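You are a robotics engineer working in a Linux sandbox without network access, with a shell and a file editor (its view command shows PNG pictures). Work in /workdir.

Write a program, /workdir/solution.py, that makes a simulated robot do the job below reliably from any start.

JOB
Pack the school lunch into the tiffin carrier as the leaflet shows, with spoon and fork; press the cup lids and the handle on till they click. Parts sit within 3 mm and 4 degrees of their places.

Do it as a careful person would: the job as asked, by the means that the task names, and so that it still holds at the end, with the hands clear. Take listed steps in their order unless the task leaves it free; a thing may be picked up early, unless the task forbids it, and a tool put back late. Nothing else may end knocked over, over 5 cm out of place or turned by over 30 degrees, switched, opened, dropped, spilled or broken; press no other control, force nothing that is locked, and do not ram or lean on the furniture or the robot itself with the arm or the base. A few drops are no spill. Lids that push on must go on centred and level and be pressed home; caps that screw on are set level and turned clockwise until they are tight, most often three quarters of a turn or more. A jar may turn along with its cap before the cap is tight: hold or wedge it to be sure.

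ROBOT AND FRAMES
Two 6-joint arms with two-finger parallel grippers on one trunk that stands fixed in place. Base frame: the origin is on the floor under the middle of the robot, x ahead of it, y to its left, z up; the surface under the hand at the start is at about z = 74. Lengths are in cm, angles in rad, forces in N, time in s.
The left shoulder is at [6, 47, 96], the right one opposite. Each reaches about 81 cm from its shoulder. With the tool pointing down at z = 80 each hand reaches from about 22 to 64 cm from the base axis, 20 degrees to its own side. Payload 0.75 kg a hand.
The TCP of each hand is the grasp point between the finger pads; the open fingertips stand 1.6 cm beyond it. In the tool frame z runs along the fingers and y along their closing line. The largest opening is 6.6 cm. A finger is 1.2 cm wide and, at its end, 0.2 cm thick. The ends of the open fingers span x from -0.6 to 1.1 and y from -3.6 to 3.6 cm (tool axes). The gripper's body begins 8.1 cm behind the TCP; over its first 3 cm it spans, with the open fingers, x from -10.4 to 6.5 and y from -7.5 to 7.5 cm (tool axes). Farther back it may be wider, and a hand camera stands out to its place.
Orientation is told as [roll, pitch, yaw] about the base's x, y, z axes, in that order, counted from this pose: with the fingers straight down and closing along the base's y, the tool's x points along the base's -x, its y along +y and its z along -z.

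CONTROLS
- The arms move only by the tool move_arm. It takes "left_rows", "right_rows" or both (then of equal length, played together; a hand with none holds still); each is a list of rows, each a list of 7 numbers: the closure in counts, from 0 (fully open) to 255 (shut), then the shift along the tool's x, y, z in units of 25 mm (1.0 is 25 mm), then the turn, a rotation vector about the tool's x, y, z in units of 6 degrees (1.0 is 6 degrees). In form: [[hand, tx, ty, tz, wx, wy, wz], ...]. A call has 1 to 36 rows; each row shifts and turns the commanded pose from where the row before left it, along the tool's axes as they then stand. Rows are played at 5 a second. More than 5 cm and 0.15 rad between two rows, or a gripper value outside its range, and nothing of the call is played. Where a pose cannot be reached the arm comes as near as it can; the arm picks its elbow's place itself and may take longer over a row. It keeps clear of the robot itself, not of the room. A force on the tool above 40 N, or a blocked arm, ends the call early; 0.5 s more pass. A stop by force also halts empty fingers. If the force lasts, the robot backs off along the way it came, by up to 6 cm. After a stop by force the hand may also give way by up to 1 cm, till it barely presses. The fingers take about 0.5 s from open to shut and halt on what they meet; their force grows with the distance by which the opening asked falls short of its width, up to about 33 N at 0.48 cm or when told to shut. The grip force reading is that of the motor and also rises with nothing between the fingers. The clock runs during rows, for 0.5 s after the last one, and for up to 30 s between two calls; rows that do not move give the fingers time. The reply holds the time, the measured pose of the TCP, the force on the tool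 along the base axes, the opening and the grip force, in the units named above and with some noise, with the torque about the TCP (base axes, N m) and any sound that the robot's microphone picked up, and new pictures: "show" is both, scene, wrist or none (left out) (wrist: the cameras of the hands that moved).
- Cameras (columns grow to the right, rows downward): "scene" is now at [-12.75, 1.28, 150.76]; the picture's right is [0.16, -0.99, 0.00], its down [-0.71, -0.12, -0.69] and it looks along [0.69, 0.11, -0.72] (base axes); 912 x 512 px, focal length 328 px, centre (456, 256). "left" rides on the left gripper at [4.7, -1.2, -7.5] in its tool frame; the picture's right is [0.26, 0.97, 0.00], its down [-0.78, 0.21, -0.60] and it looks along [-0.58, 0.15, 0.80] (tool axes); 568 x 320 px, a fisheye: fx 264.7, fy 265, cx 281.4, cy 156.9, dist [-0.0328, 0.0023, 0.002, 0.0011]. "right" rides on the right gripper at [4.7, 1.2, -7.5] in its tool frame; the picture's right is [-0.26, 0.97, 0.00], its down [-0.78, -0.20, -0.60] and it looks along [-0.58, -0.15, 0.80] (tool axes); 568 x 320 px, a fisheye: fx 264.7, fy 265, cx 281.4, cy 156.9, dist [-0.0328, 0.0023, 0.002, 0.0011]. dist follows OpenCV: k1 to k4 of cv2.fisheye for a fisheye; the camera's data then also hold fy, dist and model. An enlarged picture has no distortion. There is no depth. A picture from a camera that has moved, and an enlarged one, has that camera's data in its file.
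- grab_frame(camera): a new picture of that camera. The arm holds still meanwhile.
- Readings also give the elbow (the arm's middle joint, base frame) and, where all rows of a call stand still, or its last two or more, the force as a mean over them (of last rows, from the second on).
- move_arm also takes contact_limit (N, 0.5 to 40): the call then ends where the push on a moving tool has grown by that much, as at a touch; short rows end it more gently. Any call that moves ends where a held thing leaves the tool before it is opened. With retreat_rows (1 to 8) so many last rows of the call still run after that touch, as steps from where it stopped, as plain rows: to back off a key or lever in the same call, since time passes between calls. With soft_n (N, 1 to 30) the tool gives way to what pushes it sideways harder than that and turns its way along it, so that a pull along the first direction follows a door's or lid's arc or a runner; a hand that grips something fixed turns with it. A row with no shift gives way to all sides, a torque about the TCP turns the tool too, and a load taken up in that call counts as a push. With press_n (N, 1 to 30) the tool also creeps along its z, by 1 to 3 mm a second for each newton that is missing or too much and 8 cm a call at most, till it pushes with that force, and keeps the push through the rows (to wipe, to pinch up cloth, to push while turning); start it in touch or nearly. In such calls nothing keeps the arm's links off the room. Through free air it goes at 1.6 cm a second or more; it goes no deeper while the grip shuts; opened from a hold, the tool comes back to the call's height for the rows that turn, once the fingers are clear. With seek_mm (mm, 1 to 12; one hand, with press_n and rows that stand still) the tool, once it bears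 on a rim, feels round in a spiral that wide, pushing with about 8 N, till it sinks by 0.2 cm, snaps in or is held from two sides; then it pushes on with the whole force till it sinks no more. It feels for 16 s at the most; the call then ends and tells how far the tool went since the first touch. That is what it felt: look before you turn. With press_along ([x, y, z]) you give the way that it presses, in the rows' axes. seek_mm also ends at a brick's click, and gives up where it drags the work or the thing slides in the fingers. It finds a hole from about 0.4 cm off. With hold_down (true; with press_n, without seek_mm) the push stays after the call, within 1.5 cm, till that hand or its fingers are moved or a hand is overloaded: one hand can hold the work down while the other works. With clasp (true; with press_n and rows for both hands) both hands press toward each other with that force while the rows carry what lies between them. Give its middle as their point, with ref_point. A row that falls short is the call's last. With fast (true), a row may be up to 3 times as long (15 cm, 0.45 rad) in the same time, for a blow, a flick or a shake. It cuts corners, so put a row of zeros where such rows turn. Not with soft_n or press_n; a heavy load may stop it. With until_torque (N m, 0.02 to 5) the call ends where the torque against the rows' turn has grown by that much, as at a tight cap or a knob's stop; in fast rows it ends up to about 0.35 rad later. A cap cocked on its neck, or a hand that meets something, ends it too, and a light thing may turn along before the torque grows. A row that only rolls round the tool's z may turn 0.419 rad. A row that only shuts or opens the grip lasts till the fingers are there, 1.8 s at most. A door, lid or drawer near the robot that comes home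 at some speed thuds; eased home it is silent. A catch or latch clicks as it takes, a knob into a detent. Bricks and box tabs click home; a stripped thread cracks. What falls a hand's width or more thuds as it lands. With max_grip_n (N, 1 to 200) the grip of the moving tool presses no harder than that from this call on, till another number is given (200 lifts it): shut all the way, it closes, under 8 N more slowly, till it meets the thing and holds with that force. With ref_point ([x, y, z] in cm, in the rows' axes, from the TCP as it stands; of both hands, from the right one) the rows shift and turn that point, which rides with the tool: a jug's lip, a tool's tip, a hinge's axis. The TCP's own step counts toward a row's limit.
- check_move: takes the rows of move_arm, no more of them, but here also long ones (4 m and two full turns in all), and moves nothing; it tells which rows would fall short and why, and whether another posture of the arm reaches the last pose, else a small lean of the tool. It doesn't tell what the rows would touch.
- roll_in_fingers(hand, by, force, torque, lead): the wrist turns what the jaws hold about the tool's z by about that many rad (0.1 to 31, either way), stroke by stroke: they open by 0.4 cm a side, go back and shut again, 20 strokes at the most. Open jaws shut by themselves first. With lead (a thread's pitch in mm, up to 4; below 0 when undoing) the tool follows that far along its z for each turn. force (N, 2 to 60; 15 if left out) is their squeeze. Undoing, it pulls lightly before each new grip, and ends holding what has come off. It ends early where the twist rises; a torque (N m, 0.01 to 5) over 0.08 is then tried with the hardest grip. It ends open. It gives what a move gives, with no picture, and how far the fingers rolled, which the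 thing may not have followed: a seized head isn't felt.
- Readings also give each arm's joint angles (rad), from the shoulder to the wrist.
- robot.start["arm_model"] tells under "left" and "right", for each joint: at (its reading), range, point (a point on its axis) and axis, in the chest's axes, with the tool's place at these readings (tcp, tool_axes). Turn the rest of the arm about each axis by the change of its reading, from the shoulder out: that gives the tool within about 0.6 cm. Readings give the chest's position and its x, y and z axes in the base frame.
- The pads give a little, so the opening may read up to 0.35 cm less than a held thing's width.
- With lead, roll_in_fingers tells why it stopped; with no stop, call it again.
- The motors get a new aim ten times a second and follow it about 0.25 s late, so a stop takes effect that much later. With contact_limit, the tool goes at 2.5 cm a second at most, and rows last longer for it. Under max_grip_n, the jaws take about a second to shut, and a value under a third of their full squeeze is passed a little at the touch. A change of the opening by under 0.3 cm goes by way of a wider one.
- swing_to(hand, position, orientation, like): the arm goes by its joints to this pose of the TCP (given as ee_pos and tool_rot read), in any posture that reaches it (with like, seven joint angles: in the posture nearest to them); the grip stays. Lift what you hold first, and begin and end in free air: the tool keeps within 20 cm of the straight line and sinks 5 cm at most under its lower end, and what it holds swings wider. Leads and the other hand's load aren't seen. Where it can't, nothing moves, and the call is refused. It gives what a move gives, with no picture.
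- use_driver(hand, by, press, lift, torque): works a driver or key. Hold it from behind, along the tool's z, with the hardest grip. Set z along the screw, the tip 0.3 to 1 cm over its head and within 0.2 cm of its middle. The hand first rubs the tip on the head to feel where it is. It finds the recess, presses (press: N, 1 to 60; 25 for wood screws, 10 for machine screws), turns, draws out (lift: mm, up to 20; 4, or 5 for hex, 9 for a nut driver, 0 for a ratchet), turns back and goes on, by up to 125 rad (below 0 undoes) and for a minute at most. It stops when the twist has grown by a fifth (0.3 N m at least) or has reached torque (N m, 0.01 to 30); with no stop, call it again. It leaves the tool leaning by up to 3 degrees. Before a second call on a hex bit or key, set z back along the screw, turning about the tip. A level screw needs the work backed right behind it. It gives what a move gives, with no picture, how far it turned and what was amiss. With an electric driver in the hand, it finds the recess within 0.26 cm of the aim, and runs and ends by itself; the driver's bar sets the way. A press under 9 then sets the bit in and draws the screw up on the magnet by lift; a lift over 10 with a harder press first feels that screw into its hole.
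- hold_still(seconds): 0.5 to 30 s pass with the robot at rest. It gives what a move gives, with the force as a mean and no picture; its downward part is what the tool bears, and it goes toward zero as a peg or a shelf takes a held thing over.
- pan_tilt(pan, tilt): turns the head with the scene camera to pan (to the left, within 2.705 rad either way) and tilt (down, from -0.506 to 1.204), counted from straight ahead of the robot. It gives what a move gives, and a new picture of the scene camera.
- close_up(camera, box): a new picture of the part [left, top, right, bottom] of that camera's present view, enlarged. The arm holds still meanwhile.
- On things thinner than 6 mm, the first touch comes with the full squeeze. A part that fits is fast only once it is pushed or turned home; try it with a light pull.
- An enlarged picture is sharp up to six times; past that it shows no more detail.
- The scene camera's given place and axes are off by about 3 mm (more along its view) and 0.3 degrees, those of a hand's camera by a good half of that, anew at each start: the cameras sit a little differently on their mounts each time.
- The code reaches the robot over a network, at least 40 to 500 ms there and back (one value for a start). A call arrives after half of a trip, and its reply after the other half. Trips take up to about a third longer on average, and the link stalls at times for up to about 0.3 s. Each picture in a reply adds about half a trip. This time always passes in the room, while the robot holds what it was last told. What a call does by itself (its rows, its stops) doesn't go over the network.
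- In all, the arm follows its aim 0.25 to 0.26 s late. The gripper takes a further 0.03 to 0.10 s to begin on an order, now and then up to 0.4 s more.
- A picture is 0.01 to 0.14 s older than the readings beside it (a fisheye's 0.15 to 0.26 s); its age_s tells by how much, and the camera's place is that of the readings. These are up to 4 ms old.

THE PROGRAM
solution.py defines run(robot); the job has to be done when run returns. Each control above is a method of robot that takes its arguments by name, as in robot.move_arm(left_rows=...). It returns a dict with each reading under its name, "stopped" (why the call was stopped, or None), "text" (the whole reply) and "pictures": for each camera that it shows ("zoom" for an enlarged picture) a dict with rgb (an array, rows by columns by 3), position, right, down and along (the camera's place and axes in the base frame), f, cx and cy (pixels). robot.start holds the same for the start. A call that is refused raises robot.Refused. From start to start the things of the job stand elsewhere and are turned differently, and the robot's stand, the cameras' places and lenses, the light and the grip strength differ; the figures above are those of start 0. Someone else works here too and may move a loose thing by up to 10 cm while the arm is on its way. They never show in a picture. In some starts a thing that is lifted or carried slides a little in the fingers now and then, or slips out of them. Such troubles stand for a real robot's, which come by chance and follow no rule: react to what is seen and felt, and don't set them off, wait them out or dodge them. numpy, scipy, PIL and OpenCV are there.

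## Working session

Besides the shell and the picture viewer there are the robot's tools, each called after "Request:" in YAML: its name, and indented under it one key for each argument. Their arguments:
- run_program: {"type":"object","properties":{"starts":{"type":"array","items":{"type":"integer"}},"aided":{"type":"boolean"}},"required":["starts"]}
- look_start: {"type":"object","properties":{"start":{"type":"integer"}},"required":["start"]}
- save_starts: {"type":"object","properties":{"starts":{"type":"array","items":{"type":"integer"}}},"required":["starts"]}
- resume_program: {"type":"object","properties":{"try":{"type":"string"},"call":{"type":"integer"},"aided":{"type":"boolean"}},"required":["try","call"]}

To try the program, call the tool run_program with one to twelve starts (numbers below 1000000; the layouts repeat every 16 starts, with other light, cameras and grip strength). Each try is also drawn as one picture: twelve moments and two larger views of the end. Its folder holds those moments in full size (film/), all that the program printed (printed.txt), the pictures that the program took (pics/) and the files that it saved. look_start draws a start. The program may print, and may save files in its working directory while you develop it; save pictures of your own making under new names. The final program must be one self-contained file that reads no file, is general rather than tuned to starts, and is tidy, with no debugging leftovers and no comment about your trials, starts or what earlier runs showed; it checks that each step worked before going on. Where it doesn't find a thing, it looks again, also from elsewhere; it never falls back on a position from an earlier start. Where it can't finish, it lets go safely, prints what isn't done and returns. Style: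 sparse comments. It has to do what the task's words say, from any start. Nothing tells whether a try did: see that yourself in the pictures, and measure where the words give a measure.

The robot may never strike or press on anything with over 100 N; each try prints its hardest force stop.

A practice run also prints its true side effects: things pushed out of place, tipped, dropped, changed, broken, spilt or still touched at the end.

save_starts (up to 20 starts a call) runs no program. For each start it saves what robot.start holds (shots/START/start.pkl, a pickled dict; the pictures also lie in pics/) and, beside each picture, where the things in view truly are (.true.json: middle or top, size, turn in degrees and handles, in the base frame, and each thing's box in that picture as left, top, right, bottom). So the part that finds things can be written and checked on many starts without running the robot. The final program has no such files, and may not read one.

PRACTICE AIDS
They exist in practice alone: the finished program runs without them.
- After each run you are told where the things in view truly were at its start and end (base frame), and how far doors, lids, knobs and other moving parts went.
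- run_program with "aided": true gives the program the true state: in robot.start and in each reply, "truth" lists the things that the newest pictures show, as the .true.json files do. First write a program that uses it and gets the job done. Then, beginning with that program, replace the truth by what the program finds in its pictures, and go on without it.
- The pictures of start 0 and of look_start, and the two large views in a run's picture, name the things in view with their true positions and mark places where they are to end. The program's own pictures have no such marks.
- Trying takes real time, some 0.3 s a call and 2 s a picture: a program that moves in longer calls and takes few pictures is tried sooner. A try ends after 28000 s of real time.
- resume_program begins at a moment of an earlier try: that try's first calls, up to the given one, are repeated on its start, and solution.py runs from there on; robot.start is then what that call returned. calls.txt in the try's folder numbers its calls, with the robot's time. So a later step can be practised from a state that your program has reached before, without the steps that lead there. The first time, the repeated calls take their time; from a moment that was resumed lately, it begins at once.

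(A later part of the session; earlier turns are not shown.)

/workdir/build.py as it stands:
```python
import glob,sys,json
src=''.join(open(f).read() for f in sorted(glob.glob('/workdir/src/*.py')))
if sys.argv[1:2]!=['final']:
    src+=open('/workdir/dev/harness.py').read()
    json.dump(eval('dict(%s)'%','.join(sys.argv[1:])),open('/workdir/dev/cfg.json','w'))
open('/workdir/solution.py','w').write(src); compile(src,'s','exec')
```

```bash
cd /workdir; cat src/e_find.py src/f_world.py; python3 build.py
```

```text
# ---------------------------------------------------------------- finding the things

AREA = 22.0, 76.0, -26.0, 70.0
COUNTS = {"frame": 1, "noodle tin": 1, "divided tin": 1, "plain tin": 1, "lid": 1, "stand": 1, "handle": 1, "egg": 2,
          "fritter": 4, "sauce cup": 1, "stew cup": 1, "cup lid": 2, "tray": 1}
# A patch of colour on a thing: its name, height and half sizes.
PATCHES = {"fritter": ("fritter", 1.45, 1.4, 1.4), "egg": ("yolk", 1.9, 1.1, 1.1), "sauce cup": ("sauce", 2.8, 1.7, 1.7),
           "stew cup": ("stew", 2.8, 1.7, 1.7), "cup lid": ("teal", 1.2, 2.1, 2.1), "closed cup": ("teal", 3.7, 2.1, 2.1),
           "noodle tin": ("noodle", 4.5, 3.5, 3.5), "handle": ("black", 4.0, 3.2, 0.6),
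           "stand": ("wood", 3.0, 2.0, 5.0), "tray": ("steel", 0.3, 9.0, 6.0)}


def resting(thing, slide=0.3):
    """A thing that stands on the table; food may also lie on the tray or lean on its rim."""
    rise = 0.25 if thing.kind in ("egg", "fritter") or thing.pose[2, 3] > TABLE + 1 else 0.03
    lean = 0.04 * (thing.kind == "egg")
    return Loose([thing], [slide, slide, rise, lean, lean, 0.3 * slide * bool(thing.shape.turns)], shift(*thing.pose[:3, 3]))


def seated(thing, entry):
    """A part that has been let go in its place."""
    rise, lean = (0.25, 0.04) if entry.guide else (0.04, 0.03 * (thing.kind == "egg"))
    return Loose([thing], [0.3, 0.3, rise, lean, lean, 0.1 * bool(thing.shape.turns)])


def colour_seeds(view, kind):
    name, z, length, width = PATCHES[kind]
    step = 0.2 if length < 4 else 0.4
    grid = np.stack(np.meshgrid(np.arange(*AREA[:2], step), np.arange(*AREA[2:], step), TABLE + z), -1)[:, :, 0]
    mask, table = (np.float32(view.pick(view.colour(colour) & view.filled, view.project(grid))) for colour in (name, "table"))
    n = int((max(length, width) + 3) / step)
    x, y = np.meshgrid(*[np.arange(-n, n + 1) * step] * 2)
    yaws, fits = np.arange(0, np.pi, 0.2) if length != width else [0], []
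    for yaw in yaws:
        u, v = x * np.cos(yaw) + y * np.sin(yaw), y * np.cos(yaw) - x * np.sin(yaw)
        inner, near, far = (np.hypot(u / (length + k), v / (width + k)) < 1 for k in (0, 1, 2.5))
        fits.append(cv2.filter2D(mask, -1, inner / inner.sum() - (far & ~near) / (far & ~near).sum()))
    on_table = np.minimum(cv2.GaussianBlur(table, (0, 0), (3 + width) / step) / 0.35, 1)
    best = cv2.GaussianBlur(np.max(fits, axis=0), (0, 0), 1.5) * on_table
    best[grid[..., 0] > AREA[1] - 2 * max(0, width - 2.5)] = 0
    top = (best == cv2.dilate(best, np.ones((int(3 / step) | 1,) * 2))) & (best > 0.2)
    seeds = sorted(zip(-best[top], map(tuple, grid[top]), np.argmax(fits, axis=0)[top]))[:COUNTS[kind] + 7]
    turns = (0, np.pi / 2) if kind == "tray" else (0,)
    return [flat(*point[:2], yaw=yaws[i] + more) for _, point, i in seeds[:len(seeds) // len(turns) + 1] for more in turns]


def ring_seeds(view, kind):
    found = []
    for x, y in itertools.product(np.arange(AREA[0] + 7, AREA[1], 7.0), np.arange(AREA[2] + 5, AREA[3], 7.0)):
        thing = Thing("plain tin" if "tin" in kind else "lid", flat(x, y))
        found.append((scan([view], thing, 3.6, 0.4), thing.pose))
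    return [pose for score, pose in sorted(found, key=lambda item: -item[0])[:9] if score > 0]


def colour_share(views, name, points, others=(), unseen=0.5):
    hits = np.concatenate([view.pick(view.colour(name), view.project(points[view.sees(points, others)])) for view in views])
    return hits.mean() if len(hits) > 4 else unseen


def patch_share(views, kind, pose, others):
    name, z, length, width = PATCHES[kind]
    return colour_share(views, name, apply(pose, np.vstack([ring(length * k, z, 16, width * k) for k in (0.45, 0.9)])), others)


def edge_share(views, thing, others, chosen):
    hits = [np.zeros(0)]
    for view in views:
        marks = view.outline(thing, others)
        marks = marks[chosen(marks)]
        if len(marks):
            offsets, strength = view.peaks(*view.normals(thing.pose, marks)[1:], marks[:, 9:], 3)
            hits.append(((strength > 0.3) & (np.abs(offsets) < 1.5)).any(1))
    return np.concatenate(hits).sum() / (sum(map(len, hits)) + 1)


def likeness(views, group, others=()):
    """How well a fitted thing's edges and colours agree with the pictures, from 0 to 1."""
    thing = group.things[0]
    others = [other for other in others if other is not thing]
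    score = 0.5 + group.support / 2 if thing.kind == "tray" else group.support * min(1, group.count / 25)
    length, width = thing.shape.corners.max(0)[:2] + 1
    around = apply(thing.pose, ring(length, 0, 40, width) * (1.15 if thing.kind == "tray" else 1))
    if thing.kind not in ("egg", "fritter") and thing.pose[2, 3] < TABLE + 0.3:
        score *= min(1, 0.3 + colour_share(views, "table", around, [thing, *others]) / 0.6)
    if thing.kind in PATCHES:
        score *= min(1, patch_share(views, thing.kind, thing.pose, others) / (0.35 if thing.kind in ("stew cup", "tray") else 0.6))
    elif "tin" in thing.kind:
        score *= 1 - patch_share(views, "noodle tin", thing.pose, others)
    if thing.kind == "egg":
        score *= min(1, 0.3 + colour_share(views, "white", apply(thing.pose, ring(2.1, 1.9, 24, 1.7)), others) / 0.5)
    if thing.kind == "stew cup":
        wall = apply(thing.pose, np.vstack([ring(2.3, z, 24) for z in (1.0, 1.7, 2.4)]))
        score *= 1 - 0.7 * colour_share(views, "bright", wall, [thing, *others], 0)
    if thing.kind == "divided tin":
        score *= min(1, edge_share(views, thing, others, lambda marks: np.isclose(marks[:, 2], 2.6)) / 0.6)
    return score


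def still_there(views, group, others):
    """Whether a known thing's edges show where it is expected, or else its edges and colours together."""
    return group.support > (0.3 if group.things[0].kind in ("stand", "tray") else 0.55) or likeness(views, group, others) > 0.33


def overlap(a, b):
    if "tray" in (a.kind, b.kind) and a.kind != b.kind or apart(a.pose, b.pose) > a.shape.radius + b.shape.radius:
        return False
    if a.pose[2, 3] > TABLE + 2 and (b.shape.radius > 5 or abs(a.pose[2, 3] - b.pose[2, 3]) > 1):
        return False
    return any((one.shape.hull.distance(apply(inv(one.pose), other.dots())) < -0.35).mean() > 0.04
               for one, other in ((a, b), (b, a))) or apart(a.pose, b.pose) < 1.5


def find(views, kind, known, count=1, least=0.42, seeds=None):
    """The best matches for a kind of thing that take no known thing's place."""
    shape, found = SHAPES[kind], []
    turn_step = min(0.3, 0.5 / shape.radius)
    yaws = np.arange(0, 2 * np.pi / shape.turns, turn_step) if shape.turns else np.zeros(1)
    if kind in ("tray", "stand", "handle"):
        yaws = np.arange(-0.35, 0.36, turn_step)
    for view in views:
        for seed in (colour_seeds if kind in PATCHES else ring_seeds)(view, kind) if seeds is None else seeds:
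            if any(np.linalg.norm((seed - other.pose)[:3, 3]) < 1.5 and "tray" not in (kind, other.kind) for other in known):
                continue
            thing = Thing(kind, seed)
            scan([view], thing, {"tray": 2.4, "stand": 2.4, "handle": 1.6, "noodle tin": 2.4}.get(kind, 0.8), 0.4, yaws)
            scan([view], thing, 0.45, 0.15, np.linspace(-0.6, 0.6, 5) * turn_step if shape.turns else (0,), known)
            group = resting(thing)
            adjust(views, [group], known, reach=0.15)
            thing.score = likeness(views, group, known)
            found.append(thing)
    chosen = []
    for thing in sorted(found, key=lambda thing: -thing.score):
        if thing.score > least and not any(overlap(thing, other) for other in [*known, *chosen]):
            chosen.append(thing)
    return chosen[:count]


def clutter(view, things):
    """Dots on all that may stand on the table besides the known things: what hides it, as high as that reaches."""
    free = np.uint8(view.colour("table"))
    for thing in things:
        for piece in [thing.shape.corners] if thing.kind != "frame" else thing.shape.pieces + [ring(6, 0)]:
            outline = cv2.convexHull(np.int32(view.project(apply(thing.pose, piece)) + 0.5))
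            cv2.fillConvexPoly(free, outline, 1)
            cv2.polylines(free, [outline], True, 1, int(view.f / 45))
    free = cv2.morphologyEx(cv2.medianBlur(free, 3), cv2.MORPH_CLOSE, np.ones((3, 3)))
    grid = np.stack(np.meshgrid(np.arange(28, 88.0, 1.5), np.arange(-42, 84.0, 1.5), np.arange(0.2, 33, 1.5) + TABLE), -1)
    taken = np.cumprod(view.pick(free, view.project(grid)) == 0, axis=2) > 0
    return grid[taken & ~binary_erosion(taken, border_value=1)]


# ---------------------------------------------------------------- the table

MIDDLE = np.array([47.0, 21.0, TABLE + 3])
SLOT = 3.2
CUTLERY = "spoon", "fork"
TINS = "noodle tin", "plain tin", "divided tin"
SEEN = 25


class World:
    """What is known of the table, and the ways to look at it."""

    def __init__(self, link, arms):
        self.link, self.arms = link, arms
        self.head = Camera([0.35, 0.35, 0.6, 0.006, 0.006, 0.006])
        self.things, self.clutter = [], np.zeros((0, 3))
        self.whole = None

    def all(self, *kinds):
        return [thing for thing in self.things if thing.kind in kinds]

    def frame(self):
        return self.all("frame")[0]

    def loads(self):
        for arm in self.arms:
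            if arm.load:
                arm.load.pose = arm.pose() @ arm.grip
        return [arm.load for arm in self.arms if arm.load]

    def riders(self, thing):
        """What stands in the frame, or in the cutlery stand."""
        reach = {"frame": POCKET + 0.5, "stand": SLOT + 1}.get(thing.kind, 0)
        return [other for other in self.things if other is not thing and apart(other.pose, thing.pose) < reach
                and other.pose[2, 3] > TABLE + 0.25 and other not in self.loads()]

    def scene_view(self, picture):
        view = View(picture, self.head, camera_pose(picture))
        view.blockers = [(solid, inv(view.pose) @ pose) for arm in self.arms for solid, pose in arm.body()]
        return view

    def turn_head(self, pan=0.3, tilt=0.8):
        self.whole = self.scene_view(self.link.call("pan_tilt", pan=pan, tilt=tilt)["pictures"]["scene"])

    def scene(self, focus=MIDDLE, zoom=2.2):
        half = self.whole.size / 2 / zoom
        middle = np.clip(self.whole.project(focus), half, self.whole.size - half)
        corners = [int(v) for v in np.r_[middle - half, middle + half]]
        return self.scene_view(self.link.call("close_up", camera="scene", box=corners)["pictures"]["zoom"])

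    def hand(self, arm, calibrated=True):
        picture = straightened(self.link.call("grab_frame", camera=arm.side)["pictures"][arm.side])
        q, fingers = arm.read_joints(), [(arm.solid(pieces=3), inv(arm.eye()))]
        if calibrated:
            return View(picture, Camera([0.1] * 3 + [0.003] * 3, arm.gain), arm.camera(q, arm.errors), fingers)
        return View(picture, arm, q, fingers)

    def close_views(self, arm, thing):
        return [self.hand(arm), self.scene(apply(thing.pose, UP * thing.shape.height / 2), 5)]

    def fit(self, arm, views, groups, reach=0.3):
        """Fits things to a hand's picture (the first) and others, and learns from it where that hand is."""
        before = views[0].pose
        adjust(views, groups, self.things, [views[0].owner], reach)
        arm.nudge = views[0].pose @ inv(before) @ arm.nudge
        if arm.load:
            arm.grip = inv(arm.pose()) @ arm.load.pose

    def standing(self, thing, slide=0.3):
        """The thing, with all that it carries, as it may move in a fit."""
        if thing.kind == "frame":
            riders = self.riders(thing)
            stack = [rider for rider in riders if rider.packed and rider.kind in (*TINS, "lid")]
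            return Loose([thing, *stack], [slide, slide, 0, 0, 0, 0.15 * slide], riders=[r for r in riders if r not in stack])
        if thing.kind in CUTLERY and lean_of(thing.pose) < 1:
            return Loose([thing], [0.15, 0.15, 0.05, 0.03, 0.03, 0.08])
        return resting(thing, slide)

    def survey(self, views):
        """Looks for the things that are not known yet."""
        for kind in COUNTS:
            if self.lacking(kind):
                self.things += (self.with_cutlery(views, find(views, kind, self.things, 4, 0.25)) if kind == "stand"
                                else find(views, kind, self.things, self.lacking(kind), 0.38))

    def lacking(self, kind):
        return COUNTS[kind] - len(self.all(kind))

    def with_cutlery(self, views, stands):
        """The likeliest stand with the spoon and the fork in their slots; nothing if no stand holds any."""
        others, best = [thing for thing in self.things if thing.kind not in (*CUTLERY, "stand")], (0.12, [])
        for stand, side in itertools.product(stands, (-1, 1)):
            pair = [Thing(kind, stand.pose @ shift(0, side * y, 0.6)) for kind, y in zip(CUTLERY, (SLOT, -SLOT))]
            groups = [self.standing(piece) for piece in pair]
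            adjust(views, groups, [stand, *others], reach=0.5)
            best = max(best, (stand.score * np.mean([group.support for group in groups]), [stand, *pair]), key=first)
        return best[1]

    def sort_cutlery(self, views):
        """Tells which slot of the stand holds the spoon and which the fork."""
        found = self.with_cutlery(views, self.all("stand"))
        if found:
            self.things = [thing for thing in self.things if thing.kind not in CUTLERY] + found[1:]

    def refresh(self, arm, views):
        """Fits all things that stand about anew, and looks for those that are gone; tells whether any has moved."""
        carried = self.loads() + self.riders(self.frame())
        groups = [self.standing(thing) for thing in self.things if thing not in carried]
        self.fit(arm, views, groups)
        gone = []
        for group in groups:
            thing = group.things[0]
            if group.count >= SEEN and still_there(views, group, self.things):
                thing.lost = False
            else:
                group.undo()
                if group.count >= SEEN and thing.kind not in CUTLERY and not thing.lost:
                    thing.lost = True
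                    gone.append((thing, thing.pose))
        return any([self.find_again(thing, views) and apart(thing.pose, was) > 0.5 for thing, was in gone])

    def open_tin(self):
        tins = [tin for tin in self.all(*TINS, "lid") if tin.packed]
        top = max(tins, key=lambda tin: tin.pose[2, 3], default=None)
        return top if top and top.kind != "lid" else None

    def find_again(self, thing, views):
        """Looks for a lost thing on the table and in the open tin."""
        riders, home, tin = self.riders(thing), thing.pose, self.open_tin()
        known = [other for other in self.things if not other.lost and other is not thing and other not in riders]
        if thing.kind == "frame" and riders:
            scan(views, thing, 12, 0.4, np.arange(-0.8, 0.81, 0.05), riders)
            matches = [Thing("frame", thing.pose)]
        else:
            matches = [match for match in find(views, thing.kind, known, 3, 0.45) if apart(match.pose, home) < 20 or match.score > 0.7]
            if tin and thing.shape.radius < 3 and apart(home, tin.pose) < 16:
                spots = [spot for spot in itertools.product(np.arange(-3.75, 4, 1.5), repeat=2) if np.hypot(*spot) < 4.5]
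                seeds = [tin.pose @ shift(*spot, tin.shape.floor + rise) for spot in spots for rise in (0, 1.5, 3.0)]
                matches += find(views, thing.kind, known, 1, 0.45, [seed for seed in seeds if patch_share(views, thing.kind, seed, known) > 0.2])
        if not matches:
            return False
        found = max(matches, key=lambda match: match.score).pose
        if thing.shape.turns and lean_of(found) < 0.5:
            step = 2 * np.pi / thing.shape.turns
            found = found @ turn(2, step * round(wrap(yaw_of(home) - yaw_of(found)) / step))
        thing.pose, thing.lost = found, False
        for rider in riders:
            rider.pose = found @ inv(home) @ rider.pose
        return True
Joints stick-slip (~0.7mm scatter); no injected noise. Fine-correct with the wrist joints only.
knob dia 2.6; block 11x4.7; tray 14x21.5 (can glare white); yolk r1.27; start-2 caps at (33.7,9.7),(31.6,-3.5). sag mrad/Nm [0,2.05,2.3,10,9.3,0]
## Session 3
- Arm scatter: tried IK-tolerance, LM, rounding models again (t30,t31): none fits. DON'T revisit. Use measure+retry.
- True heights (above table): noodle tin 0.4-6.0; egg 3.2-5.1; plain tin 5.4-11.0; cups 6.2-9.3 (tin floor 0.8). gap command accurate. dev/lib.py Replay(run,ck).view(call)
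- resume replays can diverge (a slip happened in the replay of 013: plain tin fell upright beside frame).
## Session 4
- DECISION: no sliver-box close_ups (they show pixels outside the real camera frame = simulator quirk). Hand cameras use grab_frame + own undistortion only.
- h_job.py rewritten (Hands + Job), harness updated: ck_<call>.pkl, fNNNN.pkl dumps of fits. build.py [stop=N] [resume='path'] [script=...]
```

Request:
run_program:
  starts: [3,6,12]
  aided: true

```text
start 3: the program ran to its end; ended at 587 s after 315 calls; force stops 0; side effects: none; picture: runs/017_start3/film.png
truly, at the start (base frame, cm): tiffin carrier frame middle [52.9, 22.5, 83.8], turned -90.0 degrees; noodle tin middle [59.5, 38.7, 76.8], turned 89.0 degrees; plain tin middle [56.0, 53.4, 76.8], turned 98.0 degrees; divided tin middle [59.1, 5.7, 76.8], turned 106.0 degrees; tiffin carrier lid middle [59.4, -11.0, 75.4], turned 88.0 degrees; boiled egg half middle [30.5, 30.1, 75.0], turned -145.0 degrees; boiled egg half middle [47.3, 34.8, 75.0], turned -93.0 degrees; sweet rice fritter middle [28.8, 44.6, 75.4], turned 18.0 degrees; sweet rice fritter middle [32.6, 38.1, 75.9], turned 105.0 degrees; sweet rice fritter middle [37.8, 48.5, 75.8], turned -54.0 degrees; sweet rice fritter middle [32.5, 60.0, 75.4], turned -30.0 degrees; stew cup middle [32.7, 2.2, 75.5], turned -165.0 degrees; sauce cup middle [44.4, 5.8, 75.5], turned 37.0 degrees; tiffin spoon middle [34.7, -8.1, 81.1], turned -89.0 degrees; tiffin fork middle [41.1, -8.0, 81.1], turned -89.0 degrees; carrier handle middle [40.6, 23.1, 76.4], turned 85.0 degrees
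truly, at the end (base frame, cm): tiffin carrier frame middle [52.9, 22.5, 83.8], turned -90.0 degrees; noodle tin middle [52.9, 22.4, 77.2], turned 19.0 degrees; plain tin middle [52.8, 22.3, 82.2], turned 7.0 degrees; divided tin middle [59.1, 5.7, 76.8], turned 106.0 degrees; tiffin carrier lid middle [59.4, -11.0, 75.4], turned 88.0 degrees; sweet rice fritter middle [28.8, 44.6, 75.4], turned 18.0 degrees; sweet rice fritter middle [32.6, 38.1, 75.9], turned 105.0 degrees; sweet rice fritter middle [37.8, 48.5, 75.8], turned -54.0 degrees; sweet rice fritter middle [32.5, 60.0, 75.4], turned -30.0 degrees; stew cup middle [52.8, 25.1, 81.7], turned -25.0 degrees; sauce cup middle [52.8, 19.6, 81.7], turned -1.0 degrees; tiffin spoon middle [34.7, -8.1, 81.1], turned -89.0 degrees; tiffin fork middle [41.1, -8.0, 81.1], turned -89.0 degrees; carrier handle middle [40.6, 23.1, 76.4], turned 85.0 degrees; teal cup lid middle [52.8, 19.6, 83.0], turned -109.0 degrees; teal cup lid middle [32.8, -15.9, 74.6], turned 56.0 degrees
Stopping: the sauce cup is out of reach
left: ['sauce cup', 'stew cup', 'cup lid', 'cup lid', 'divided tin', 'fritter', 'fritter', 'fritter', 'fritter', 'lid', 'handle', 'spoon', 'fork']

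start 6: the program ran to its end; ended at 847 s after 362 calls; force stops 0; side effects: none; picture: runs/017_start6/film.png
truly, at the start (base frame, cm): tiffin carrier frame middle [53.6, 23.1, 83.8], turned -88.0 degrees; noodle tin middle [60.4, 39.4, 76.8], turned 90.0 degrees; plain tin middle [52.9, 53.4, 76.8], turned 91.0 degrees; divided tin middle [57.9, 5.5, 76.8], turned 110.0 degrees; tiffin carrier lid middle [52.4, -9.0, 75.4], turned 90.0 degrees; boiled egg half middle [41.1, 10.1, 75.0], turned 167.0 degrees; boiled egg half middle [37.2, 38.0, 75.3], turned -179.0 degrees; sweet rice fritter middle [32.0, 25.1, 75.4], turned -6.0 degrees; sweet rice fritter middle [38.7, 44.6, 75.8], turned 49.0 degrees; sweet rice fritter middle [32.6, 60.4, 75.4], turned -36.0 degrees; sweet rice fritter middle [39.0, 51.7, 75.8], turned -73.0 degrees; stew cup middle [45.9, 2.7, 75.5], turned 66.0 degrees; sauce cup middle [33.4, -16.2, 75.5], turned -153.0 degrees; tiffin spoon middle [34.2, -8.2, 81.1], turned -90.0 degrees; tiffin fork middle [40.6, -8.2, 81.1], turned -90.0 degrees; carrier handle middle [39.6, 23.1, 76.4], turned -84.0 degrees
truly, at the end (base frame, cm): tiffin carrier frame middle [53.7, 22.9, 83.8], turned -89.0 degrees; noodle tin middle [53.7, 22.8, 77.2], turned 171.0 degrees; plain tin middle [53.8, 22.7, 82.2], turned 12.0 degrees; divided tin middle [57.9, 5.5, 76.8], turned 110.0 degrees; tiffin carrier lid middle [52.4, -9.0, 75.4], turned 90.0 degrees; sweet rice fritter middle [32.0, 25.1, 75.4], turned -6.0 degrees; sweet rice fritter middle [38.7, 44.6, 75.8], turned 49.0 degrees; sweet rice fritter middle [32.6, 60.4, 75.4], turned -36.0 degrees; sweet rice fritter middle [39.0, 51.7, 75.8], turned -73.0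 degrees; stew cup middle [53.7, 25.6, 81.7], turned -153.0 degrees; sauce cup middle [54.0, 19.9, 81.7], turned 64.0 degrees; tiffin spoon middle [34.2, -8.2, 81.1], turned -90.0 degrees; tiffin fork middle [40.6, -8.2, 81.1], turned -90.0 degrees; carrier handle middle [39.6, 23.1, 76.4], turned -84.0 degrees; teal cup lid middle [54.0, 19.9, 83.0], turned -79.0 degrees; teal cup lid middle [32.2, 5.0, 74.6], turned -37.0 degrees
Trying again: something has been moved.
Trying again: something has been moved.
Stopping: I can't find: egg, egg
left: ['stew cup', 'cup lid', 'cup lid', 'divided tin', 'fritter', 'fritter', 'fritter', 'fritter', 'lid', 'handle', 'spoon', 'fork']

start 12: the program ran to its end; ended at 624 s after 280 calls; force stops 0; side effects: none; picture: runs/017_start12/film.png
truly, at the start (base frame, cm): tiffin carrier frame middle [52.9, 22.5, 83.8], turned -90.0 degrees; noodle tin middle [59.0, 39.6, 76.8], turned 85.0 degrees; plain tin middle [58.0, 55.5, 76.8], turned 92.0 degrees; divided tin middle [57.9, 5.5, 76.8], turned 110.0 degrees; tiffin carrier lid middle [57.7, -10.8, 75.4], turned 91.0 degrees; boiled egg half middle [34.9, 40.9, 75.3], turned -105.0 degrees; boiled egg half middle [40.9, 38.4, 75.3], turned -90.0 degrees; sweet rice fritter middle [39.1, 59.9, 75.4], turned 160.0 degrees; sweet rice fritter middle [31.1, 22.7, 75.4], turned 43.0 degrees; sweet rice fritter middle [31.6, 29.5, 75.4], turned 177.0 degrees; sweet rice fritter middle [36.6, 51.0, 75.8], turned 154.0 degrees; stew cup middle [41.0, 9.2, 75.5], turned -133.0 degrees; sauce cup middle [40.0, -0.8, 75.5], turned 59.0 degrees; tiffin spoon middle [33.8, -11.4, 81.1], turned -69.0 degrees; tiffin fork middle [39.8, -9.1, 81.1], turned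 -69.0 degrees; carrier handle middle [40.8, 21.9, 76.4], turned -81.0 degrees
truly, at the end (base frame, cm): tiffin carrier frame middle [52.9, 22.5, 83.8], turned -90.0 degrees; noodle tin middle [52.9, 22.4, 77.2], turned 97.0 degrees; plain tin middle [52.8, 22.4, 82.2], turned 6.0 degrees; divided tin middle [57.9, 5.5, 76.8], turned 110.0 degrees; tiffin carrier lid middle [57.7, -10.8, 75.4], turned 91.0 degrees; sweet rice fritter middle [39.1, 59.9, 75.4], turned 160.0 degrees; sweet rice fritter middle [31.1, 22.7, 75.4], turned 43.0 degrees; sweet rice fritter middle [31.6, 29.5, 75.4], turned 177.0 degrees; sweet rice fritter middle [36.6, 51.0, 75.8], turned 154.0 degrees; stew cup middle [52.8, 25.3, 81.7], turned 9.0 degrees; sauce cup middle [52.8, 19.7, 81.7], turned 38.0 degrees; tiffin spoon middle [33.8, -11.4, 81.1], turned -69.0 degrees; tiffin fork middle [39.8, -9.1, 81.1], turned -69.0 degrees; carrier handle middle [40.8, 21.9, 76.4], turned -81.0 degrees; teal cup lid middle [32.6, 11.1, 74.6], turned 22.0 degrees; teal cup lid middle [52.8, 19.7, 83.0], turned -171.0 degrees
Trying again: something has been moved.
Stopping: the cup lid is out of reach
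left: ['cup lid', 'cup lid', 'divided tin', 'fritter', 'fritter', 'fritter', 'fritter', 'lid', 'handle', 'spoon', 'fork']
```

```bash
cd /workdir/runs; tail -n 75 017_start3/log.txt | cut -c1-260
```

```text
 242  462.7   move z11.9 [-0.07 0.15 -0.02 | 0.3 0.3 -0.0] F [-6.3, 3.5, 0.8]
 244  464.8   settle True 2 [-0.07 0.01 0.02 | -0.1 0.3 0.0]
 246  464.8   fit f0246 cam [-0.07 0.02 -0.10 | 0.1 0.1 0.2] cup lid 0.86/105 [0.01 -0.04 -0.03 | 0.1 -0.2 -0.0] frame 0.76/675 [0.00 -0.11 0.00 | 0.0 -0.0 -0.2] sauce cup 0.00/0 [0.00 0.00 0.00 | 0.0 0.0 0.0]
 246  464.8   settle True 0 [-0.02 0.00 -0.00 | 0.1 0.1 0.0]
 247  467.7   move z10.7 [-0.07 0.02 0.06 | -0.2 0.0 -0.1] F [0.7, -0.1, 2.9]
 247  467.7   lower True (0, 0)
 248  469.2   shut 4.99 32.4
 249  470.2   push 8 [52.83 19.35 84.51] F [-2.4, 0.4, 4.9] gap 4.99
 250  471.2   push 14 [52.83 19.35 84.51] F [-3.5, 1.1, 9.1] gap 4.99
 251  472.3   push 20 [52.84 19.35 84.49] F [4.3, -2.4, 15.1] gap 4.99
 252  473.3   push 26 [52.84 19.34 84.48] F [-2.1, 1.2, 17.4] gap 4.99
 253  474.4   push 32 [52.84 19.35 84.47] F [-0.8, 0.2, 19.1] gap 4.99
 256  478.7   move z13.9 [0.03 0.06 -0.13 | 0.2 0.2 -0.1] F [-0.3, -0.1, -4.4]
 258  478.7   fit f0258 cam [-0.01 -0.02 0.06 | 0.0 0.0 0.2] frame 0.77/722 [0.01 0.01 0.00 | -0.0 -0.0 -0.0] sauce cup 0.00/0 [0.00 0.00 0.00 | 0.0 0.0 0.0] stew cup 0.86/95 [-0.08 0.00 -0.01 | -0.0 -0.0 0.0] cup lid 0.78/128 [0.06 0.01 -0.42 | -0.2 -1.3 -0.0
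 258  478.7   error sauce cup [-0.01  0.07  0.14] aside 0.07 h 0.14 lean 0.0 yaw 0.0
 258  478.7   error stew cup [-0.    0.05  0.07] aside 0.05 h 0.07 lean 0.0 yaw 0.0
 258  478.7   error cup lid [ 0.06 -0.01 -0.42] aside 0.05 h -0.42 lean 1.3 yaw 0.0
 259  482.3   shut 0.01 25.6
 261  486.6   move z11.8 [-0.01 0.06 0.02 | 0.1 -0.0 -0.2] F [0.8, -0.3, 2.5]
 261  486.6   settle True 0 [-0.01 0.07 0.02 | 0.1 -0.0 -0.2]
 262  488.5   move z11.0 [-0.15 0.12 -0.49 | 0.3 0.4 0.3] F [-0.9, -0.4, 8.2]
 263  489.5   push 8 [53.06 19.36 85.43] F [2.7, -1.1, 13.4] gap 0.01
 264  490.6   push 14 [53.07 19.35 85.43] F [4.3, -2.1, 16.0] gap 0.01
 265  491.6   push 20 [53.05 19.37 85.42] F [-2.6, 1.6, 17.0] gap 0.01
 266  492.6   push 26 [53.03 19.35 85.45] F [-4.3, 1.3, 19.4] gap 0.01
 267  493.7   push 32 [53.04 19.35 85.43] F [-3.1, 1.9, 23.5] gap 0.01
 269  496.6   move z14.3 [-0.11 0.05 -0.04 | 0.3 0.1 0.1] F [1.3, -1.1, -4.4]
 269  496.6 PLACED cup lid False try 2
 269  496.6 TRUTH frame [52.9, 22.5, 83.8] yaw -90.0 tilt 0.0 mine [52.79 22.21] -90.1 | plain tin [0.1 0. ] z[ 5.4 11. ] yaw 97 tilt 0 | stew cup [-2.7  0.1] z[6.2 9.3] yaw 65 tilt 0 | sauce cup [2.9 0.2] z[6.2 9.3] yaw 89 tilt 0 | egg [0.  2.5] z[3.2 5.1] ya
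 269  496.6 CHECKPOINT 269 done 6 cpu 129 17:30 MB 472
 269  496.6 TAKE left cup lid [52.9  19.44 82.37] lean 8 w 5.0/5.5
 273  502.9   fit f0273 cam [0.17 0.07 -0.07 | 0.3 0.0 -0.1]
 275  502.9   fit f0275 cam [-0.03 0.00 0.06 | 0.0 -0.0 0.0] cup lid 0.81/128 [0.08 -0.10 -0.07 | -0.0 0.0 0.0]
 276  506.0   settle True 1 [-0.02 0.01 -0.00 | 0.1 -0.4 0.2]
 277  508.0   move z10.5 [-0.08 0.02 -0.13 | 0.1 0.3 0.2] F [0.4, -0.8, 2.4]
 278  509.1   settle True 1 [0.11 -0.02 0.04 | -0.1 -0.3 0.0]
 279  510.9   shut 5.05 10.1
 280  512.7   move z13.5 [0.07 -0.06 0.11 | 0.0 0.0 0.4] F [0.8, -1.4, -5.6]
 282  512.7   fit f0282 cam [-0.02 -0.02 0.04 | 0.0 -0.0 0.0] cup lid 0.84/110 [-0.07 0.00 0.00 | 0.4 -0.1 -0.1]
 282  512.7   grip off [-0.04 0.01 -0.09 | 0.1 -0.2 0.1] gap 5.05
 282  512.7 PUT cup lid [52.95 19.49 82.82] way [6.11 0.   0.  ]
 283  515.2   move z11.9 [-0.11 -0.03 -0.27 | 0.2 0.3 0.6] F [-7.1, 5.1, 0.1]
 285  517.3   settle True 2 [-0.11 0.04 -0.06 | 0.3 0.3 -0.2]
 287  517.3   fit f0287 cam [0.16 0.14 -0.17 | -0.0 0.2 0.2] cup lid 0.67/103 [0.04 0.19 -0.19 | -0.2 -0.8 0.0] frame 0.56/724 [-0.00 -0.01 -0.00 | 0.0 -0.0 1.4] sauce cup 0.80/15 [0.05 -0.08 0.10 | 0.0 0.0 0.0]
 288  519.2   settle True 1 [-0.03 -0.04 -0.07 | 0.1 0.4 -0.1]
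 289  521.1   move z10.8 [0.04 -0.01 0.09 | -0.1 -0.0 0.4] F [1.4, 0.1, 2.5]
 289  521.1   lower True (0, 0)
 290  522.5   shut 5.02 32.1
 291  523.6   push 8 [52.93 19.38 84.64] F [-2.5, 2.0, 4.9] gap 5.02
 292  524.6   push 14 [52.93 19.38 84.62] F [-2.4, 2.1, 10.1] gap 5.02
 293  525.7   push 20 [52.93 19.38 84.61] F [-1.2, 1.5, 12.4] gap 5.02
 294  526.7   push 26 [52.94 19.37 84.6 ] F [3.1, -0.6, 16.8] gap 5.02
 295  527.7   push 32 [52.94 19.36 84.59] F [3.3, -1.9, 19.6] gap 5.02
 298  532.5   move z14.1 [-0.00 0.01 0.10 | -0.1 -0.2 0.2] F [1.4, -1.5, -4.9]
 300  532.5   fit f0300 cam [0.04 -0.04 0.25 | -0.0 0.0 -0.2] frame 0.33/825 [0.07 0.38 0.00 | -0.0 0.0 -0.7] sauce cup 0.09/56 [-0.02 0.06 -0.00 | -0.0 -0.0 -0.0] stew cup 0.50/74 [0.06 0.18 -0.01 | 0.0 -0.0 0.0] cup lid 0.68/107 [-0.11 -0.05 -0.40 | -0.3 -0.
 300  532.5   error sauce cup [-0.04 -0.29  0.27] aside 0.29 h 0.30 lean 0.0 yaw 0.0
 300  532.5   error stew cup [ 0.05 -0.58  0.19] aside 0.58 h 0.30 lean 0.0 yaw 0.0
 300  532.5   error cup lid [-0.12 -0.03 -0.4 ] aside 0.13 h -0.40 lean 0.7 yaw 0.0
 301  536.1   shut 0.0 25.5
 303  540.6   move z11.9 [0.04 -0.06 0.19 | -0.1 -0.0 0.2] F [0.7, -1.3, 2.8]
 304  541.7   settle True 1 [0.01 -0.01 -0.02 | 0.1 0.0 -0.0]
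 305  543.5   move z11.1 [-0.07 0.01 -0.31 | 0.1 0.2 0.0] F [-2.4, 0.2, 7.2]
 306  544.6   push 8 [52.95 19.48 85.44] F [-5.8, 3.0, 10.0] gap 0.0
 307  545.6   push 14 [53.   19.48 85.44] F [3.7, -0.6, 16.0] gap 0.0
 308  546.7   push 20 [52.98 19.48 85.43] F [-1.8, 0.9, 16.8] gap 0.0
 309  547.7   push 26 [53.   19.47 85.42] F [2.8, -1.2, 19.6] gap 0.0
 310  548.7   push 32 [53.01 19.47 85.41] F [6.2, -2.7, 24.0] gap 0.0
 312  551.6   move z14.4 [0.02 0.10 0.02 | 0.1 0.1 -0.1] F [1.1, 0.0, -4.7]
 312  551.6 PLACED cup lid False try 3
 312  551.6 TRUTH frame [52.9, 22.5, 83.8] yaw -90.0 tilt 0.0 mine [53.27 22.16] -89.2 | plain tin [ 0.2 -0.1] z[ 5.4 11. ] yaw 97 tilt 0 | stew cup [-2.6 -0.1] z[6.2 9.3] yaw 65 tilt 0 | sauce cup [ 2.9 -0.1] z[6.2 9.3] yaw 89 tilt 0 | egg [0.  2.5] z[3.2 5.1
 312  551.6 CHECKPOINT 312 done 4 cpu 136 17:32 MB 472
 313  551.6 FIND sauce cup True [53.   19.41 80.47] -> [52.12 19.52 80.65]
 313  551.6 PRINT Stopping: the sauce cup is out of reach
 314  587.1 PRINT left: ['sauce cup', 'stew cup', 'cup lid', 'cup lid', 'divided tin', 'fritter', 'fritter', 'fritter', 'fritter', 'lid', 'handle', 'spoon', 'fork']
 315  587.1 TRUTH frame [52.9, 22.5, 83.8] yaw -90.0 tilt 0.0 mine [53.27 22.16] -89.2 | plain tin [ 0.2 -0.1] z[ 5.4 11. ] yaw 97 tilt 0 | stew cup [-2.6 -0.1] z[6.2 9.3] yaw 65 tilt 0 | sauce cup [ 2.9 -0.1] z[6.2 9.3] yaw 89 tilt 0 | egg [0.  2.5] z[3.2 5.1
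```

```bash
cd /workdir/runs; grep -h -i -E "REPLY|sound|click" 017_start*/log.txt | cut -c1-300 | head -20; ls 017_start3; cat 017_start3/printed.txt | head; grep -n "cup lid" 017_start3/log.txt | head -30 | cut -c1-220
```

```text
 252  543.6 REPLY move_arm None heard: snap
 209  417.1 REPLY move_arm None heard: snap
 260  540.6 REPLY move_arm None heard: snap
calls.txt
ck_106.pkl
ck_134.pkl
ck_160.pkl
ck_186.pkl
ck_230.pkl
ck_269.pkl
ck_27.pkl
ck_312.pkl
ck_52.pkl
ck_80.pkl
f0031.jpg
f0031.pkl
f0033.jpg
f0033.pkl
f0039.jpg
f0039.pkl
f0042.jpg
f0042.pkl
f0047.jpg
f0047.pkl
f0052.jpg
f0052.pkl
f0056.jpg
f0056.pkl
f0059.jpg
f0059.pkl
f0064.jpg
f0064.pkl
f0067.jpg
f0067.pkl
f0075.jpg
f0075.pkl
f0080.jpg
f0080.pkl
f0085.jpg
f0085.pkl
f0088.jpg
f0088.pkl
f0095.jpg
f0095.pkl
f0098.jpg
f0098.pkl
f0101.jpg
f0101.pkl
f0106.jpg
f0106.pkl
f0111.jpg
f0111.pkl
f0113.jpg
f0113.pkl
f0120.jpg
f0120.pkl
f0123.jpg
f0123.pkl
f0129.jpg
f0129.pkl
f0134.jpg
f0134.pkl
f0138.jpg
f0138.pkl
f0141.jpg
f0141.pkl
f0148.jpg
f0148.pkl
f0151.jpg
f0151.pkl
f0155.jpg
f0155.pkl
f0160.jpg
f0160.pkl
f0164.jpg
f0164.pkl
f0167.jpg
f0167.pkl
f0174.jpg
f0174.pkl
f0177.jpg
f0177.pkl
f0181.jpg
f0181.pkl
f0186.jpg
f0186.pkl
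f0190.jpg
f0190.pkl
f0193.jpg
f0193.pkl
f0199.jpg
f0199.pkl
f0202.jpg
f0202.pkl
f0206.jpg
f0206.pkl
f0218.jpg
f0218.pkl
f0234.jpg
f0234.pkl
f0236.jpg
f0236.pkl
f0241.jpg
f0241.pkl
f0246.jpg
f0246.pkl
f0258.jpg
f0258.pkl
f0273.jpg
f0273.pkl
f0275.jpg
f0275.pkl
f0282.jpg
f0282.pkl
f0287.jpg
f0287.pkl
f0300.jpg
f0300.pkl
film
film.png
log.pkl
log.txt
pics
printed.txt
solution.py
Stopping: the sauce cup is out of reach
left: ['sauce cup', 'stew cup', 'cup lid', 'cup lid', 'divided tin', 'fritter', 'fritter', 'fritter', 'fritter', 'lid', 'handle', 'spoon', 'fork']
4:  27   86.5 frame(52.8,22.2,-90) noodle tin(59.6,38.5,-0) divided tin(59.0,5.3,15) plain tin(56.1,53.3,-0) lid(59.2,-11.4,0) stand(37.6,-8.1,91) handle(40.5,22.9,84) egg(30.3,30.0,34) egg(47.3,34.7,87) fritter(28.7,44.
168: 186  374.9 TAKE left cup lid [31.22 12.73 73.97] lean 8 w 5.0/6.6
171: 193  392.1   fit f0193 cam [0.00 0.01 0.01 | 0.0 0.0 0.0] cup lid 0.91/129 [-0.01 0.00 0.00 | -0.0 -0.0 0.0]
177: 199  400.6   fit f0199 cam [0.00 0.03 -0.02 | 0.0 0.0 0.0] cup lid 0.82/103 [-0.13 0.01 0.03 | 0.1 -1.1 -0.0]
179: 199  400.6 PUT cup lid [52.62 19.41 82.67] way [6.11 0.   0.  ]
180: 202  407.1   fit f0202 cam [0.02 -0.00 0.08 | 0.0 0.1 0.1] cup lid 0.83/114 [-0.03 0.03 0.05 | -0.2 -0.1 0.0] frame 0.76/666 [-0.07 0.17 0.00 | -0.0 -0.0 0.3] sauce cup 0.70/87 [0.09 0.07 0.12 | -0.0 0.0 -0.0]
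184: 206  411.6   fit f0206 cam [0.01 -0.02 -0.00 | 0.1 0.1 -0.0] cup lid 0.89/106 [0.03 0.01 0.03 | -0.1 -0.3 0.0] frame 0.79/679 [-0.00 0.01 0.00 | 0.0 -0.0 0.0] sauce cup 0.00/0 [0.00 0.00 0.00 | 0.0 0.0 0.0]
196: 218  425.8   fit f0218 cam [-0.01 0.03 0.02 | 0.0 -0.0 0.1] frame 0.79/711 [0.01 -0.01 0.00 | 0.0 -0.0 0.0] sauce cup 0.00/0 [0.00 0.00 0.00 | 0.0 0.0 0.0] stew cup 0.89/98 [0.03 0.07 0.02 | -0.0 -0.0 0.0] cup lid 0
199: 218  425.8   error cup lid [-0.09 -0.04 -0.4 ] aside 0.11 h -0.40 lean 1.3 yaw 0.0
210: 230  444.6 PLACED cup lid False try 1
213: 230  444.6 TAKE left cup lid [52.62 19.51 82.39] lean 8 w 5.0/5.5
215: 236  452.0   fit f0236 cam [-0.05 0.00 0.09 | -0.0 -0.0 -0.0] cup lid 0.85/122 [-0.09 -0.06 -0.04 | -0.0 0.0 -0.0]
221: 241  460.2   fit f0241 cam [0.00 -0.01 0.02 | 0.0 0.0 0.0] cup lid 0.81/107 [-0.04 -0.01 0.02 | 0.2 0.3 -0.0]
223: 241  460.2 PUT cup lid [52.86 19.49 82.79] way [6.11 0.   0.  ]
226: 246  464.8   fit f0246 cam [-0.07 0.02 -0.10 | 0.1 0.1 0.2] cup lid 0.86/105 [0.01 -0.04 -0.03 | 0.1 -0.2 -0.0] frame 0.76/675 [0.00 -0.11 0.00 | 0.0 -0.0 -0.2] sauce cup 0.00/0 [0.00 0.00 0.00 | 0.0 0.0 0.0]
237: 258  478.7   fit f0258 cam [-0.01 -0.02 0.06 | 0.0 0.0 0.2] frame 0.77/722 [0.01 0.01 0.00 | -0.0 -0.0 -0.0] sauce cup 0.00/0 [0.00 0.00 0.00 | 0.0 0.0 0.0] stew cup 0.86/95 [-0.08 0.00 -0.01 | -0.0 -0.0 0.0] cup li
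240: 258  478.7   error cup lid [ 0.06 -0.01 -0.42] aside 0.05 h -0.42 lean 1.3 yaw 0.0
251: 269  496.6 PLACED cup lid False try 2
254: 269  496.6 TAKE left cup lid [52.9  19.44 82.37] lean 8 w 5.0/5.5
256: 275  502.9   fit f0275 cam [-0.03 0.00 0.06 | 0.0 -0.0 0.0] cup lid 0.81/128 [0.08 -0.10 -0.07 | -0.0 0.0 0.0]
262: 282  512.7   fit f0282 cam [-0.02 -0.02 0.04 | 0.0 -0.0 0.0] cup lid 0.84/110 [-0.07 0.00 0.00 | 0.4 -0.1 -0.1]
264: 282  512.7 PUT cup lid [52.95 19.49 82.82] way [6.11 0.   0.  ]
267: 287  517.3   fit f0287 cam [0.16 0.14 -0.17 | -0.0 0.2 0.2] cup lid 0.67/103 [0.04 0.19 -0.19 | -0.2 -0.8 0.0] frame 0.56/724 [-0.00 -0.01 -0.00 | 0.0 -0.0 1.4] sauce cup 0.80/15 [0.05 -0.08 0.10 | 0.0 0.0 0.0]
278: 300  532.5   fit f0300 cam [0.04 -0.04 0.25 | -0.0 0.0 -0.2] frame 0.33/825 [0.07 0.38 0.00 | -0.0 0.0 -0.7] sauce cup 0.09/56 [-0.02 0.06 -0.00 | -0.0 -0.0 -0.0] stew cup 0.50/74 [0.06 0.18 -0.01 | 0.0 -0.0 0.0] cu
281: 300  532.5   error cup lid [-0.12 -0.03 -0.4 ] aside 0.13 h -0.40 lean 0.7 yaw 0.0
292: 312  551.6 PLACED cup lid False try 3
297: 314  587.1 PRINT left: ['sauce cup', 'stew cup', 'cup lid', 'cup lid', 'divided tin', 'fritter', 'fritter', 'fritter', 'fritter', 'lid', 'handle', 'spoon', 'fork']
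```

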